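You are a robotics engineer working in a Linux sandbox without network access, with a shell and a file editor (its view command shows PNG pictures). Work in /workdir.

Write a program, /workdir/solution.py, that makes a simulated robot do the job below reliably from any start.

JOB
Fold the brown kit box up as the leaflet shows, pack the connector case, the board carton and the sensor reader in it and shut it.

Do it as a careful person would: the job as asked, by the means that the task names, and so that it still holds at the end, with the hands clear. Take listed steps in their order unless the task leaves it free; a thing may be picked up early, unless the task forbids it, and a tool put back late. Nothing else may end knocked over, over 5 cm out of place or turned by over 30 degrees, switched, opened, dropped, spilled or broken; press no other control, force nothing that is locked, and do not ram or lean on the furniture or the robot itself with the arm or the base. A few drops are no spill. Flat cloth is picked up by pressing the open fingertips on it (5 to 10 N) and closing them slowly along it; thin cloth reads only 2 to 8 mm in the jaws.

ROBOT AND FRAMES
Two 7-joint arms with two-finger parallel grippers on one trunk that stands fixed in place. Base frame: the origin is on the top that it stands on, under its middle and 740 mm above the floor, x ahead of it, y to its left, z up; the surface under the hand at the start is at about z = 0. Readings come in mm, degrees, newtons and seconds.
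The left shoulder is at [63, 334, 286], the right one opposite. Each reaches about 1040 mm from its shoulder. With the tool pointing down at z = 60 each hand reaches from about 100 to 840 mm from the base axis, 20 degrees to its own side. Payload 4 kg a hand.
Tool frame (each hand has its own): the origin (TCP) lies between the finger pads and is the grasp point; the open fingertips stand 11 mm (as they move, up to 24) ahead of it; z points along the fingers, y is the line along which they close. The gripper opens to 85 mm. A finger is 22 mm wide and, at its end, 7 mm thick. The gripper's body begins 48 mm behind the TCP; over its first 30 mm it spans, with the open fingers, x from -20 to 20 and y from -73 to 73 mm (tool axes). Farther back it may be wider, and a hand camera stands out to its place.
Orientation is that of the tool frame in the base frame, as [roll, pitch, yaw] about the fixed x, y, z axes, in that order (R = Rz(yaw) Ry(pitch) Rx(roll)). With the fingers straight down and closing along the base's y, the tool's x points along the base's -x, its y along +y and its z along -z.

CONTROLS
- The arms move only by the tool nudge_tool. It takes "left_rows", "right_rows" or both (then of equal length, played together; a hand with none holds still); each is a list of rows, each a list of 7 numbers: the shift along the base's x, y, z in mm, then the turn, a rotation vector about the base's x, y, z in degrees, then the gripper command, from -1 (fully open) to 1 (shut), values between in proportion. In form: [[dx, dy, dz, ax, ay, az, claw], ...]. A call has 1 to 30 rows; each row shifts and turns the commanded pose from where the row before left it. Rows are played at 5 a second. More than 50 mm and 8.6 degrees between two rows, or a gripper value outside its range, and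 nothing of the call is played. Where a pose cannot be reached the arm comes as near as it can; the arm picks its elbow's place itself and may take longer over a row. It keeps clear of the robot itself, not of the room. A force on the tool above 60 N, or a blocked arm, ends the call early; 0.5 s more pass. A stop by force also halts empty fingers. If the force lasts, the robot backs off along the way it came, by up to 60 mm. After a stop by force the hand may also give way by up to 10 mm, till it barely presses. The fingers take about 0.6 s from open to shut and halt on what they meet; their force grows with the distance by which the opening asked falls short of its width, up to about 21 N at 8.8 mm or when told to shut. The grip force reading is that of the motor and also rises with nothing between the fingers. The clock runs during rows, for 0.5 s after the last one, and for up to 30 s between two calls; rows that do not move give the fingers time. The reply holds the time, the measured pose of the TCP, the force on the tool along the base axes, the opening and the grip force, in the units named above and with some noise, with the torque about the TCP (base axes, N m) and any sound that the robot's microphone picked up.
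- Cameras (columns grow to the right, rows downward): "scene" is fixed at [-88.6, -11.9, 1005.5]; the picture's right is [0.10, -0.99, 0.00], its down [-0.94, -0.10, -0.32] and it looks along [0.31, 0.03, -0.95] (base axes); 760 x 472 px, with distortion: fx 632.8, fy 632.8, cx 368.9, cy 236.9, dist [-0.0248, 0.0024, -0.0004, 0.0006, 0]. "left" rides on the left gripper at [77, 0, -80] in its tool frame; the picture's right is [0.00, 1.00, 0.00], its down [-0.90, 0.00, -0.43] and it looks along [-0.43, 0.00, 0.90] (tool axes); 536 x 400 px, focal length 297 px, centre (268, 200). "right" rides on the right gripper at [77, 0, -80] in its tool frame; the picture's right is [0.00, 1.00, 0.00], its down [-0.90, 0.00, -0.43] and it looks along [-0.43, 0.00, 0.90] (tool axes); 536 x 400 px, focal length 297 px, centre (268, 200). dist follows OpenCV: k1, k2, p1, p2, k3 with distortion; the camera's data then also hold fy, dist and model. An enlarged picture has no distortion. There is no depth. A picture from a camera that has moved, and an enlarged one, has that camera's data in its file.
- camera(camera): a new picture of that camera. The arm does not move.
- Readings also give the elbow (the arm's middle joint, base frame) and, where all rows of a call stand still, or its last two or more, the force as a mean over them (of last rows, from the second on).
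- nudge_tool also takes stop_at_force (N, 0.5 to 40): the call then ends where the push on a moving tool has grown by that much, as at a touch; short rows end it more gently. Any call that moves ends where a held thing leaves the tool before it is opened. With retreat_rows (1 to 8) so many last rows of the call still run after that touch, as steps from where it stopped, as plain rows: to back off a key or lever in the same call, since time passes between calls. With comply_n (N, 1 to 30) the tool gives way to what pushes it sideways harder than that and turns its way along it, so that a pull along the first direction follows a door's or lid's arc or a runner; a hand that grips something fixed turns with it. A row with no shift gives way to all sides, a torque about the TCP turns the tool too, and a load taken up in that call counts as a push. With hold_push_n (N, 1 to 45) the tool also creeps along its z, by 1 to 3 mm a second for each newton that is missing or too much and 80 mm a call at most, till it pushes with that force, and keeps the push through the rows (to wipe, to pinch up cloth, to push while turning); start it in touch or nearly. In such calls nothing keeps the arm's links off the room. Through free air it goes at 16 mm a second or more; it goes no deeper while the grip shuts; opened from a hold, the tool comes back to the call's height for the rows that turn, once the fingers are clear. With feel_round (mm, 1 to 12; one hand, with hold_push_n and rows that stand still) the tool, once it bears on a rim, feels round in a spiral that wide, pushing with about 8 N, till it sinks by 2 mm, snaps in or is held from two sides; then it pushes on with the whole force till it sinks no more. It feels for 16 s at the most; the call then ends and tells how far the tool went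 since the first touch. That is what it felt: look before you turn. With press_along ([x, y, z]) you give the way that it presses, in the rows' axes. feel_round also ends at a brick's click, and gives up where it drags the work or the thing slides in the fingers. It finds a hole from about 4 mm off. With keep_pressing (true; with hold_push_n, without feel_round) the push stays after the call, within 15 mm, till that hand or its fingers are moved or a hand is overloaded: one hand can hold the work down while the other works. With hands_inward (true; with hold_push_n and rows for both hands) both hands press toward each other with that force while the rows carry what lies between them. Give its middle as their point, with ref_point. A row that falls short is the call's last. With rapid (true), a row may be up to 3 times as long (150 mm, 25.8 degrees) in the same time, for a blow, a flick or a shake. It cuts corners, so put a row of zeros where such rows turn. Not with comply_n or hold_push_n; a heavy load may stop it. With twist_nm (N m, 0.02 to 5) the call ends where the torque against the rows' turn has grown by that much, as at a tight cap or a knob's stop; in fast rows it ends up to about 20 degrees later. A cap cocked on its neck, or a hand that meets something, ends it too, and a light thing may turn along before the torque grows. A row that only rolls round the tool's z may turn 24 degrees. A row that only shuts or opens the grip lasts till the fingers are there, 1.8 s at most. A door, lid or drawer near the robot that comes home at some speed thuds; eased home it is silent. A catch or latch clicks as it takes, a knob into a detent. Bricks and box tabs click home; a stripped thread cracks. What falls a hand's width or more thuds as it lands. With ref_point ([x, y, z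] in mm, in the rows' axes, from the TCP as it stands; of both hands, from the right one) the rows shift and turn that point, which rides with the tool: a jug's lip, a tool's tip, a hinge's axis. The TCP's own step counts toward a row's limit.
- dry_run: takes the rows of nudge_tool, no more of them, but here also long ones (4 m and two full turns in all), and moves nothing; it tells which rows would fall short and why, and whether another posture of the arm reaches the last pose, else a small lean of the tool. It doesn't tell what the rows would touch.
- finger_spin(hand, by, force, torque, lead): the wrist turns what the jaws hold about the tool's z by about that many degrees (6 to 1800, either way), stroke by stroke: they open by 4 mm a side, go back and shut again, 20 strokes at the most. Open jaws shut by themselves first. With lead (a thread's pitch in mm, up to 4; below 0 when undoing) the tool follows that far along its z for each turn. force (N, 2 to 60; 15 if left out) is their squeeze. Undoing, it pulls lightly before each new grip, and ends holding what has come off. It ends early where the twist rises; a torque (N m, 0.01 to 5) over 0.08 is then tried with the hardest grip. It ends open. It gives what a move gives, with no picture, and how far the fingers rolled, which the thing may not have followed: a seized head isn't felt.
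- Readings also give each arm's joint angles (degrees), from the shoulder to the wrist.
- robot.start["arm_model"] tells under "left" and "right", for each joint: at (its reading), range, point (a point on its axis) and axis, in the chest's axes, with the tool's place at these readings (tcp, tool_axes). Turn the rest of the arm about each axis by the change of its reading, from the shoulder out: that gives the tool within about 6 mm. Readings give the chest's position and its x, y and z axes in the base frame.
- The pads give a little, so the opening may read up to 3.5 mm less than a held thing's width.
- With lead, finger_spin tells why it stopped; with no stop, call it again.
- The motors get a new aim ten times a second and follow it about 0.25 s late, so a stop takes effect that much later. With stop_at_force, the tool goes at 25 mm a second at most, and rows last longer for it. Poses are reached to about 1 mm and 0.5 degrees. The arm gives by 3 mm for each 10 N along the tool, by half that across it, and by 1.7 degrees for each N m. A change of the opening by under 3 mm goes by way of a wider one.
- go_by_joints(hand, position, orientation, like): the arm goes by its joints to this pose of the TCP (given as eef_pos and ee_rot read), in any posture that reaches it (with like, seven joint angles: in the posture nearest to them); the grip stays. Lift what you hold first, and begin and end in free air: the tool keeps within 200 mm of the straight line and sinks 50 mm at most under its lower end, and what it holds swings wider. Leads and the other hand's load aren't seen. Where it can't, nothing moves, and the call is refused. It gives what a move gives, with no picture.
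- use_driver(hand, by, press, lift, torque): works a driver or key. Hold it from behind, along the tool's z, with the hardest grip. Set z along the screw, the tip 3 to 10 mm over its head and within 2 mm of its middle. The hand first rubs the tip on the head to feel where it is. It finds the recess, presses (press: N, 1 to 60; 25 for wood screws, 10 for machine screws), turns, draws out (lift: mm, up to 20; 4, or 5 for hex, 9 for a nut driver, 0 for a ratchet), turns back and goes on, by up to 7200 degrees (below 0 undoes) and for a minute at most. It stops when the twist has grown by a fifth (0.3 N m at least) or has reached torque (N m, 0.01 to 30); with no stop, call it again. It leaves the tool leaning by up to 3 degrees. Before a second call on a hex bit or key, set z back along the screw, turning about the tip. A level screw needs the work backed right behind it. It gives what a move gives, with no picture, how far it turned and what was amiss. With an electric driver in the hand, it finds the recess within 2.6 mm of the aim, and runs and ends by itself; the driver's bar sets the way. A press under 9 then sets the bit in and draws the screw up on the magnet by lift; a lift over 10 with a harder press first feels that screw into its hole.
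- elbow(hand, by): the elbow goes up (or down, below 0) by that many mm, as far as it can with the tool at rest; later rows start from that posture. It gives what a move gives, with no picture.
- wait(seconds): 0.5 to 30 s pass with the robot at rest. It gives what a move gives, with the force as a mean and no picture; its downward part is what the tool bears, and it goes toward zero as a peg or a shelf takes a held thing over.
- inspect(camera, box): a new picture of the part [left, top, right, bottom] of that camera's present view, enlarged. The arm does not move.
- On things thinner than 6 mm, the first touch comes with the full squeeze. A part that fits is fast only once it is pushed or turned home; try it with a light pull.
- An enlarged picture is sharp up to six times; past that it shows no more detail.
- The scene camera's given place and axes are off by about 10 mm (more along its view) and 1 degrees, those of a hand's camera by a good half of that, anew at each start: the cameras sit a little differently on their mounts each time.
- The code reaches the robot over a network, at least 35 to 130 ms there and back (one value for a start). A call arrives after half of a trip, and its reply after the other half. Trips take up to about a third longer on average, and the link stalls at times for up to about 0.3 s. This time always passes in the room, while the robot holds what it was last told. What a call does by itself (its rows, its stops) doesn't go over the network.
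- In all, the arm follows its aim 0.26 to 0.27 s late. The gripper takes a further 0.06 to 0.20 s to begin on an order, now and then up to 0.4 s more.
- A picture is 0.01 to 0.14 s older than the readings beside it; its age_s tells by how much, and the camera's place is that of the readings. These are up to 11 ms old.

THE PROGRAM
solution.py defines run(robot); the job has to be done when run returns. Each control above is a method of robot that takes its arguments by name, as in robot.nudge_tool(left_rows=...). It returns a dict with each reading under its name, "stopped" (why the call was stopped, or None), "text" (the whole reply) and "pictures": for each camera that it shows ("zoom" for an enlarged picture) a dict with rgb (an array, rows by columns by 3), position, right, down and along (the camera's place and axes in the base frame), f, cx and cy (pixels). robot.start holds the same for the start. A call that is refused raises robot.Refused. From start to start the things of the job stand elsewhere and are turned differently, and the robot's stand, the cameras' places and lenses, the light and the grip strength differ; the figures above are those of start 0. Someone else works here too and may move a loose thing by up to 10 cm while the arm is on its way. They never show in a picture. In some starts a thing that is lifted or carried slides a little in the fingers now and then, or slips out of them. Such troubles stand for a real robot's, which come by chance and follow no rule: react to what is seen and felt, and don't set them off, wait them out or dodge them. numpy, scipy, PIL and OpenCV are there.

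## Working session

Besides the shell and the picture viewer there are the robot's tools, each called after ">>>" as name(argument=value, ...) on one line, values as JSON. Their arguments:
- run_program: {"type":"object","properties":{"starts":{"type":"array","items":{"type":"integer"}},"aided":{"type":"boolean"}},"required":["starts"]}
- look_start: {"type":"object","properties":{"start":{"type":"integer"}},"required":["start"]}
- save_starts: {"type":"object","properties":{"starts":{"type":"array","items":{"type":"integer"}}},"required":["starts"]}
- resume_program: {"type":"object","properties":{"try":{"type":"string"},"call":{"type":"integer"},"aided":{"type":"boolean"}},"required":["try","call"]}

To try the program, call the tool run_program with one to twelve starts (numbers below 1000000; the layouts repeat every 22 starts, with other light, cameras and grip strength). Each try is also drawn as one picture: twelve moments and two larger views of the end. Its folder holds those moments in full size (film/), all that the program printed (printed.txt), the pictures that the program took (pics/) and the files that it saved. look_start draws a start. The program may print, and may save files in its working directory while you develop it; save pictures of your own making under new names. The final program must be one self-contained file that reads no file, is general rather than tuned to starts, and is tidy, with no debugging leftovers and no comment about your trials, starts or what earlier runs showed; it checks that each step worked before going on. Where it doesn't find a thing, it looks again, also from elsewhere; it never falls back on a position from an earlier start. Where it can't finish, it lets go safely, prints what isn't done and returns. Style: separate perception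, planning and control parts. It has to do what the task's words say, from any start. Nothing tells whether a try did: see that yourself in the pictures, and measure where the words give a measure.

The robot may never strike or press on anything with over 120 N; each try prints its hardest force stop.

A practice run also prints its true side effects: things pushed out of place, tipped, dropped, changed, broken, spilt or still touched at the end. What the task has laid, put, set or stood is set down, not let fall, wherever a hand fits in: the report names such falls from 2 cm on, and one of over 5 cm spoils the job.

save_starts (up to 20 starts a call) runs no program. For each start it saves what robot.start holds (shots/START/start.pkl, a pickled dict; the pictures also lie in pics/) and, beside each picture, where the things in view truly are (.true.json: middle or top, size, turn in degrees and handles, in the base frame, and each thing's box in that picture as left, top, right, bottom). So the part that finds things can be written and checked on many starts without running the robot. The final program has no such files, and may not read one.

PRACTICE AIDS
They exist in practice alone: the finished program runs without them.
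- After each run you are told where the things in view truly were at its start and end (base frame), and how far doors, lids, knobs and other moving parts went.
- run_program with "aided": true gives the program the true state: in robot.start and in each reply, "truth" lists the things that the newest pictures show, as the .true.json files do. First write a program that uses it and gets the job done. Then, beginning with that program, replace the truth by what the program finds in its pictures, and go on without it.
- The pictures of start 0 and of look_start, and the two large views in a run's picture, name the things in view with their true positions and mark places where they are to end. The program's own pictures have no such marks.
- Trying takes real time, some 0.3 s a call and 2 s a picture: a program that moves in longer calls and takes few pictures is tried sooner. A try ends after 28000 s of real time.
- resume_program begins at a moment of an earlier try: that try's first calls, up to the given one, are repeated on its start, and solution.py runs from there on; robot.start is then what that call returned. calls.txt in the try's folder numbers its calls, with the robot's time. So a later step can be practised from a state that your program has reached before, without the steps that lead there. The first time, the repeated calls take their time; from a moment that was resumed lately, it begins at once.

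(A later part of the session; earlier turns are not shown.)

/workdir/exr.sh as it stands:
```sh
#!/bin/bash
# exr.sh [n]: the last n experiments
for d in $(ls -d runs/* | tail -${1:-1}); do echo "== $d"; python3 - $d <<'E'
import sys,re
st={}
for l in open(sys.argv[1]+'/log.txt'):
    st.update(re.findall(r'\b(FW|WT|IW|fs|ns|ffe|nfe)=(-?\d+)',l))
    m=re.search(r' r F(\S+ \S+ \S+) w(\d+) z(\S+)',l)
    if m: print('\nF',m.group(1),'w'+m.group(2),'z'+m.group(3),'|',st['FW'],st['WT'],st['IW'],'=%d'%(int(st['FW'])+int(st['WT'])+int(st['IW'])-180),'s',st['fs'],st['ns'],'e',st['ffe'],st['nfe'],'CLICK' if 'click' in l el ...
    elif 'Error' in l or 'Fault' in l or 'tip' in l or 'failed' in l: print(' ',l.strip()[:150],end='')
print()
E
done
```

>>> resume_program(try="058_start16", call=252, aided=true)

```text
start 16: the program ran to its end; ended at 574 s after 16 calls; force stops 0; side effects: none; picture: runs/071_start16/film.png
truly, at the start (base frame, mm): brown kit box middle [94.0, 139.0, 2.0], turned -90.0 degrees; connector case middle [192.0, 318.0, 9.0], turned -4.0 degrees; brown kit box inside top [95.0, 139.0, 3.0], turned -90.0 degrees; board carton middle [242.0, 431.0, 9.0], turned 134.0 degrees; sensor reader middle [191.0, -109.0, 9.0], turned 135.0 degrees; box leaflet middle [490.0, 121.0, 133.0], turned -84.0 degrees; brown kit box lid flap middle [307.0, 139.0, 2.0], turned to 0.0 degrees (shut 90.0, open 0.0); brown kit box right lid wing middle [243.0, 53.0, 2.0], turned to 0.0 degrees (shut 90.0, open 0.0); brown kit box lid middle [241.0, 139.0, 2.0], turned to -0.0 degrees (shut 90.0, open 0.0); brown kit box right back ear middle [169.0, 43.0, 2.0], turned to 0.0 degrees (shut 90.0, open 0.0); hub hood middle [245.0, 825.0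, 40.0], turned -90.0 degrees; brown kit box left lid wing middle [244.0, 225.0, 2.0], turned to 0.0 degrees (shut 90.0, open 0.0); brown kit box back wall middle [170.0, 139.0, 2.0], turned to -0.0 degrees (shut 90.0, open 0.0); brown kit box right side middle [93.0, 43.0, 2.0], turned to 0.0 degrees (shut 90.0, open 0.0); brown kit box left back ear middle [170.0, 235.0, 2.0], turned to 0.0 degrees (shut 90.0, open 0.0)
truly, at the end (base frame, mm): brown kit box middle [232.0, -33.0, 2.0], turned 0.0 degrees; connector case middle [322.0, 354.0, 9.0], turned -89.0 degrees; brown kit box inside top [232.0, -32.0, 3.0], turned 0.0 degrees; board carton middle [324.0, 278.0, 9.0], turned 90.0 degrees; sensor reader middle [325.0, -245.0, 9.0], turned 89.0 degrees; brown kit box wall top middle [232.0, -87.0, 41.0], turned to 81.0 degrees (shut 90.0, open 0.0); brown kit box right back ear middle [287.0, 23.0, 21.0], turned to 82.7 degrees (shut 90.0, open 0.0); brown kit box left back ear middle [178.0, 24.0, 21.0], turned to 80.4 degrees (shut 90.0, open 0.0); brown kit box back wall middle [232.0, 43.0, 2.0], turned to 0.2 degrees (shut 90.0, open 0.0); brown kit box inner wall middle [232.0, -83.0, 22.0], turned to 97.8 degrees (shut 90.0, open 0.0); brown kit box front wall middle [232.0, -90.0, 21.0], turned to 89.3 degrees (shut 90.0, open 0.0); brown kit box right side middle [309.0, -34.0, 21.0], turned to 88.7 degrees (shut 90.0, open 0.0); brown kit box left front ear middle [179.0, -87.0, 21.0], turned to 89.5 degrees (shut 90.0, open 0.0); brown kit box left side middle [155.0, -33.0, 21.0], turned to 90.2 degrees (shut 90.0, open 0.0); brown kit box right front ear middle [284.0, -87.0, 22.0], turned to 89.5 degrees (shut 90.0, open 0.0); brown kit box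 lid middle [232.0, 114.0, 2.0], turned to -0.0 degrees (shut 90.0, open 0.0)
truly, parts that move: brown kit box lid flap turns from 90 (shut) to 0 (open) degrees: 0 at the start, 0 to 0 on the way, 0 at the end; brown kit box right lid wing turns from 90 (shut) to 0 (open) degrees: 0 at the start, 0 to 0 on the way, 0 at the end; brown kit box lid turns from 90 (shut) to 0 (open) degrees: -0 at the start, -0 to 0.1 on the way, -0 at the end; brown kit box right back ear turns from 90 (shut) to 0 (open) degrees: 0 at the start, 0 to 82.7 on the way, 82.7 at the end; brown kit box left lid wing turns from 90 (shut) to 0 (open) degrees: 0 at the start, 0 to 0 on the way, 0 at the end; brown kit box back wall turns from 90 (shut) to 0 (open) degrees: -0 at the start, -0 to 0.7 on the way, 0.2 at the end; brown kit box right side turns from 90 (shut) to 0 (open) degrees: 0 at the start, 0 to 90.8 on the way, 88.7 at the end; brown kit box left back ear turns from 90 (shut) to 0 (open) degrees: 0 at the start, 0 to 80.4 on the way, 80.4 at the end
```

>>> resume_program(try="058_start7", call=261, aided=true)

```text
start 7: the program ran to its end; ended at 579 s after 16 calls; force stops 0; side effects: none; picture: runs/072_start7/film.png
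truly, at the start (base frame, mm): brown kit box middle [167.0, 18.0, 2.0], turned -2.0 degrees; connector case middle [320.0, 218.0, 9.0], turned -154.0 degrees; brown kit box inside top [167.0, 19.0, 3.0], turned -2.0 degrees; board carton middle [239.0, 339.0, 9.0], turned 129.0 degrees; sensor reader middle [242.0, -243.0, 9.0], turned 148.0 degrees; box leaflet middle [514.0, 119.0, 133.0], turned -92.0 degrees; brown kit box right side middle [263.0, 14.0, 2.0], turned to 0.0 degrees (shut 90.0, open 0.0); brown kit box right front ear middle [260.0, -63.0, 2.0], turned to -0.0 degrees (shut 90.0, open 0.0); brown kit box right back ear middle [266.0, 89.0, 2.0], turned to 0.0 degrees (shut 90.0, open 0.0); brown kit box right lid wing middle [259.0, 164.0, 2.0], turned to 0.0 degrees (shut 90.0, open 0.0); brown kit box front wall middle [164.0, -59.0, 2.0], turned to -0.0 degrees (shut 90.0, open 0.0); brown kit box wall top middle [163.0, -81.0, 2.0], turned to -0.0 degrees (shut 90.0, open 0.0); brown kit box back wall middle [170.0, 94.0, 2.0], turned to -0.0 degrees (shut 90.0, open 0.0); brown kit box inner wall middle [162.0, -104.0, 2.0], turned to 0.0 degrees (shut 90.0, open 0.0); brown kit box lid middle [173.0, 165.0, 2.0], turned to -0.0 degrees (shut 90.0, open 0.0); brown kit box left side middle [71.0, 21.0, 2.0], turned to 0.0 degrees (shut 90.0, open 0.0)
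truly, at the end (base frame, mm): brown kit box middle [231.0, -34.0, 2.0], turned 0.0 degrees; connector case middle [321.0, 278.0, 9.0], turned -90.0 degrees; brown kit box inside top [231.0, -32.0, 3.0], turned 0.0 degrees; board carton middle [320.0, 355.0, 9.0], turned 90.0 degrees; sensor reader middle [325.0, -246.0, 9.0], turned 90.0 degrees; brown kit box wall top middle [231.0, -87.0, 41.0], turned to 81.8 degrees (shut 90.0, open 0.0); brown kit box right back ear middle [285.0, 23.0, 21.0], turned to 82.5 degrees (shut 90.0, open 0.0); brown kit box left back ear middle [176.0, 23.0, 21.0], turned to 81.3 degrees (shut 90.0, open 0.0); brown kit box back wall middle [231.0, 42.0, 2.0], turned to 0.2 degrees (shut 90.0, open 0.0); brown kit box inner wall middle [231.0, -84.0, 22.0], turned to 97.0 degrees (shut 90.0, open 0.0); brown kit box front wall middle [231.0, -91.0, 21.0], turned to 89.3 degrees (shut 90.0, open 0.0); brown kit box right side middle [308.0, -33.0, 21.0], turned to 89.7 degrees (shut 90.0, open 0.0); brown kit box left front ear middle [179.0, -87.0, 21.0], turned to 89.5 degrees (shut 90.0, open 0.0); brown kit box left side middle [155.0, -34.0, 21.0], turned to 89.4 degrees (shut 90.0, open 0.0); brown kit box right front ear middle [284.0, -87.0, 21.0], turned to 89.5 degrees (shut 90.0, open 0.0); brown kit box lid middle [231.0, 113.0, 2.0], turned to 0.1 degrees (shut 90.0, open 0.0)
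truly, parts that move: brown kit box right side turns from 90 (shut) to 0 (open) degrees: 0 at the start, 0 to 89.9 on the way, 89.7 at the end; brown kit box right front ear turns from 90 (shut) to 0 (open) degrees: -0 at the start, -0 to 101.5 on the way, 89.5 at the end; brown kit box right back ear turns from 90 (shut) to 0 (open) degrees: 0 at the start, 0 to 82.5 on the way, 82.5 at the end; brown kit box right lid wing turns from 90 (shut) to 0 (open) degrees: 0 at the start, 0 to 0 on the way, 0 at the end; brown kit box front wall turns from 90 (shut) to 0 (open) degrees: -0 at the start, -0 to 91.5 on the way, 89.3 at the end; brown kit box wall top turns from 90 (shut) to 0 (open) degrees: -0 at the start, -0 to 96.6 on the way, 81.8 at the end; brown kit box back wall turns from 90 (shut) to 0 (open) degrees: -0 at the start, -0 to 0.5 on the way, 0.2 at the end; brown kit box inner wall turns from 90 (shut) to 0 (open) degrees: 0 at the start, 0 to 110.1 on the way, 97 at the end
```

```bash
cd /workdir && ./exr.sh 2
```

```text
== runs/071_start16

F 2 -2 0 w42 z68.1 | 91 9 7 =-73 s 83 83 e 91 91   
F -3 0 4 w45 z46.0 | 92 64 14 =-10 s 82 82 e 102 102   
F 0 0 3 w44 z33.8 | 90 90 14 =14 s 89 89 e 95 95   
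F 6 -5 7 w31 z28.0 | 91 99 24 =34 s 91 91 e 94 94   
F 7 -4 6 w28 z19.1 | 91 98 41 =50 s 91 91 e 93 93   
F 5 -4 6 w24 z11.4 | 91 98 54 =63 s 91 91 e 92 92   
F 6 -2 -3 w22 z11.4 | 88 96 60 =64 s 90 90 e 89 89   
F 6 1 -8 w9 z14.6 | 90 71 109 =90 s 89 90 e 90 90   
F 6 -11 4 w9 z14.5 | 91 71 109 =91 s 89 90 e 90 90   
F 2 -12 30 w9 z8.4 | 90 81 100 =91 s 89 90 e 90 90 CLICK  
F 0 0 1 w50 z9.7 | 89 81 98 =88 s 89 90 e 90 90   
F 0 1 -1 w50 z80.0 | 89 81 98 =88 s 89 90 e 90 90   
== runs/072_start7

F 0 -1 1 w42 z70.5 | 87 6 5 =-82 s 83 82 e 89 89   
F 0 0 5 w43 z47.6 | 92 68 13 =-7 s 84 84 e 102 102   
F -1 0 6 w43 z36.2 | 91 70 40 =21 s 86 86 e 97 97   
F 2 2 4 w29 z27.9 | 86 91 38 =35 s 89 89 e 89 89   
F 1 3 2 w27 z20.6 | 88 95 50 =53 s 90 90 e 89 89   
F 2 4 3 w23 z13.5 | 88 97 60 =65 s 90 90 e 90 90   
F 3 12 0 w20 z14.6 | 88 96 62 =66 s 90 90 e 89 89   
F 1 14 -10 w10 z17.0 | 90 70 110 =90 s 90 89 e 90 90   box=(231 -34 1 y0)
F 2 2 3 w9 z17.0 | 90 70 110 =90 s 90 89 e 90 90   
F 0 -2 28 w10 z11.0 | 90 82 99 =91 s 90 89 e 90 90 CLICK  
F 0 0 0 w50 z11.9 | 89 82 97 =88 s 90 89 e 90 90   
F -1 0 0 w50 z81.3 | 89 82 97 =88 s 90 89 e 90 90   
```

```bash
cd /workdir; ls; ls fin; wc -l fin/*.py
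```

```text
cal052.pkl
chk.py
data.py
dev
dev_bak_051
dry.sh
ex.sh
exp
exr.sh
fake.py
fin
fin_ctx8
geo0.py
last.sh
lay.py
meanblank.npy
mk.sh
mkexp.sh
mkfin.sh
mont.py
off.py
old
pics
roll.py
runs
s_ear.py
s_ear2.py
s_lid.py
search.py
sec.sh
shots
solution.py
start0
sum.sh
t1.py
t2.py
t3.py
t4.py
t5.py
t5b.py
t6.py
t7.py
t8.py
t9.py
t_cache.py
t_cross.py
t_item.py
t_look.py
t_scan.py
t_scan2.py
t_tab.py
t_tpl.py
t_try.py
v
vis.py
a_geom.py
b_see.py
c_arm.py
d_plan.py
e_rig.py
f_skills.py
g_job.py
x_dev.py
y_aided.py
y_log.py
  176 fin/a_geom.py
  468 fin/b_see.py
  238 fin/c_arm.py
  211 fin/d_plan.py
  151 fin/e_rig.py
  362 fin/f_skills.py
  236 fin/g_job.py
   83 fin/x_dev.py
   10 fin/y_aided.py
   21 fin/y_log.py
 1956 total
```

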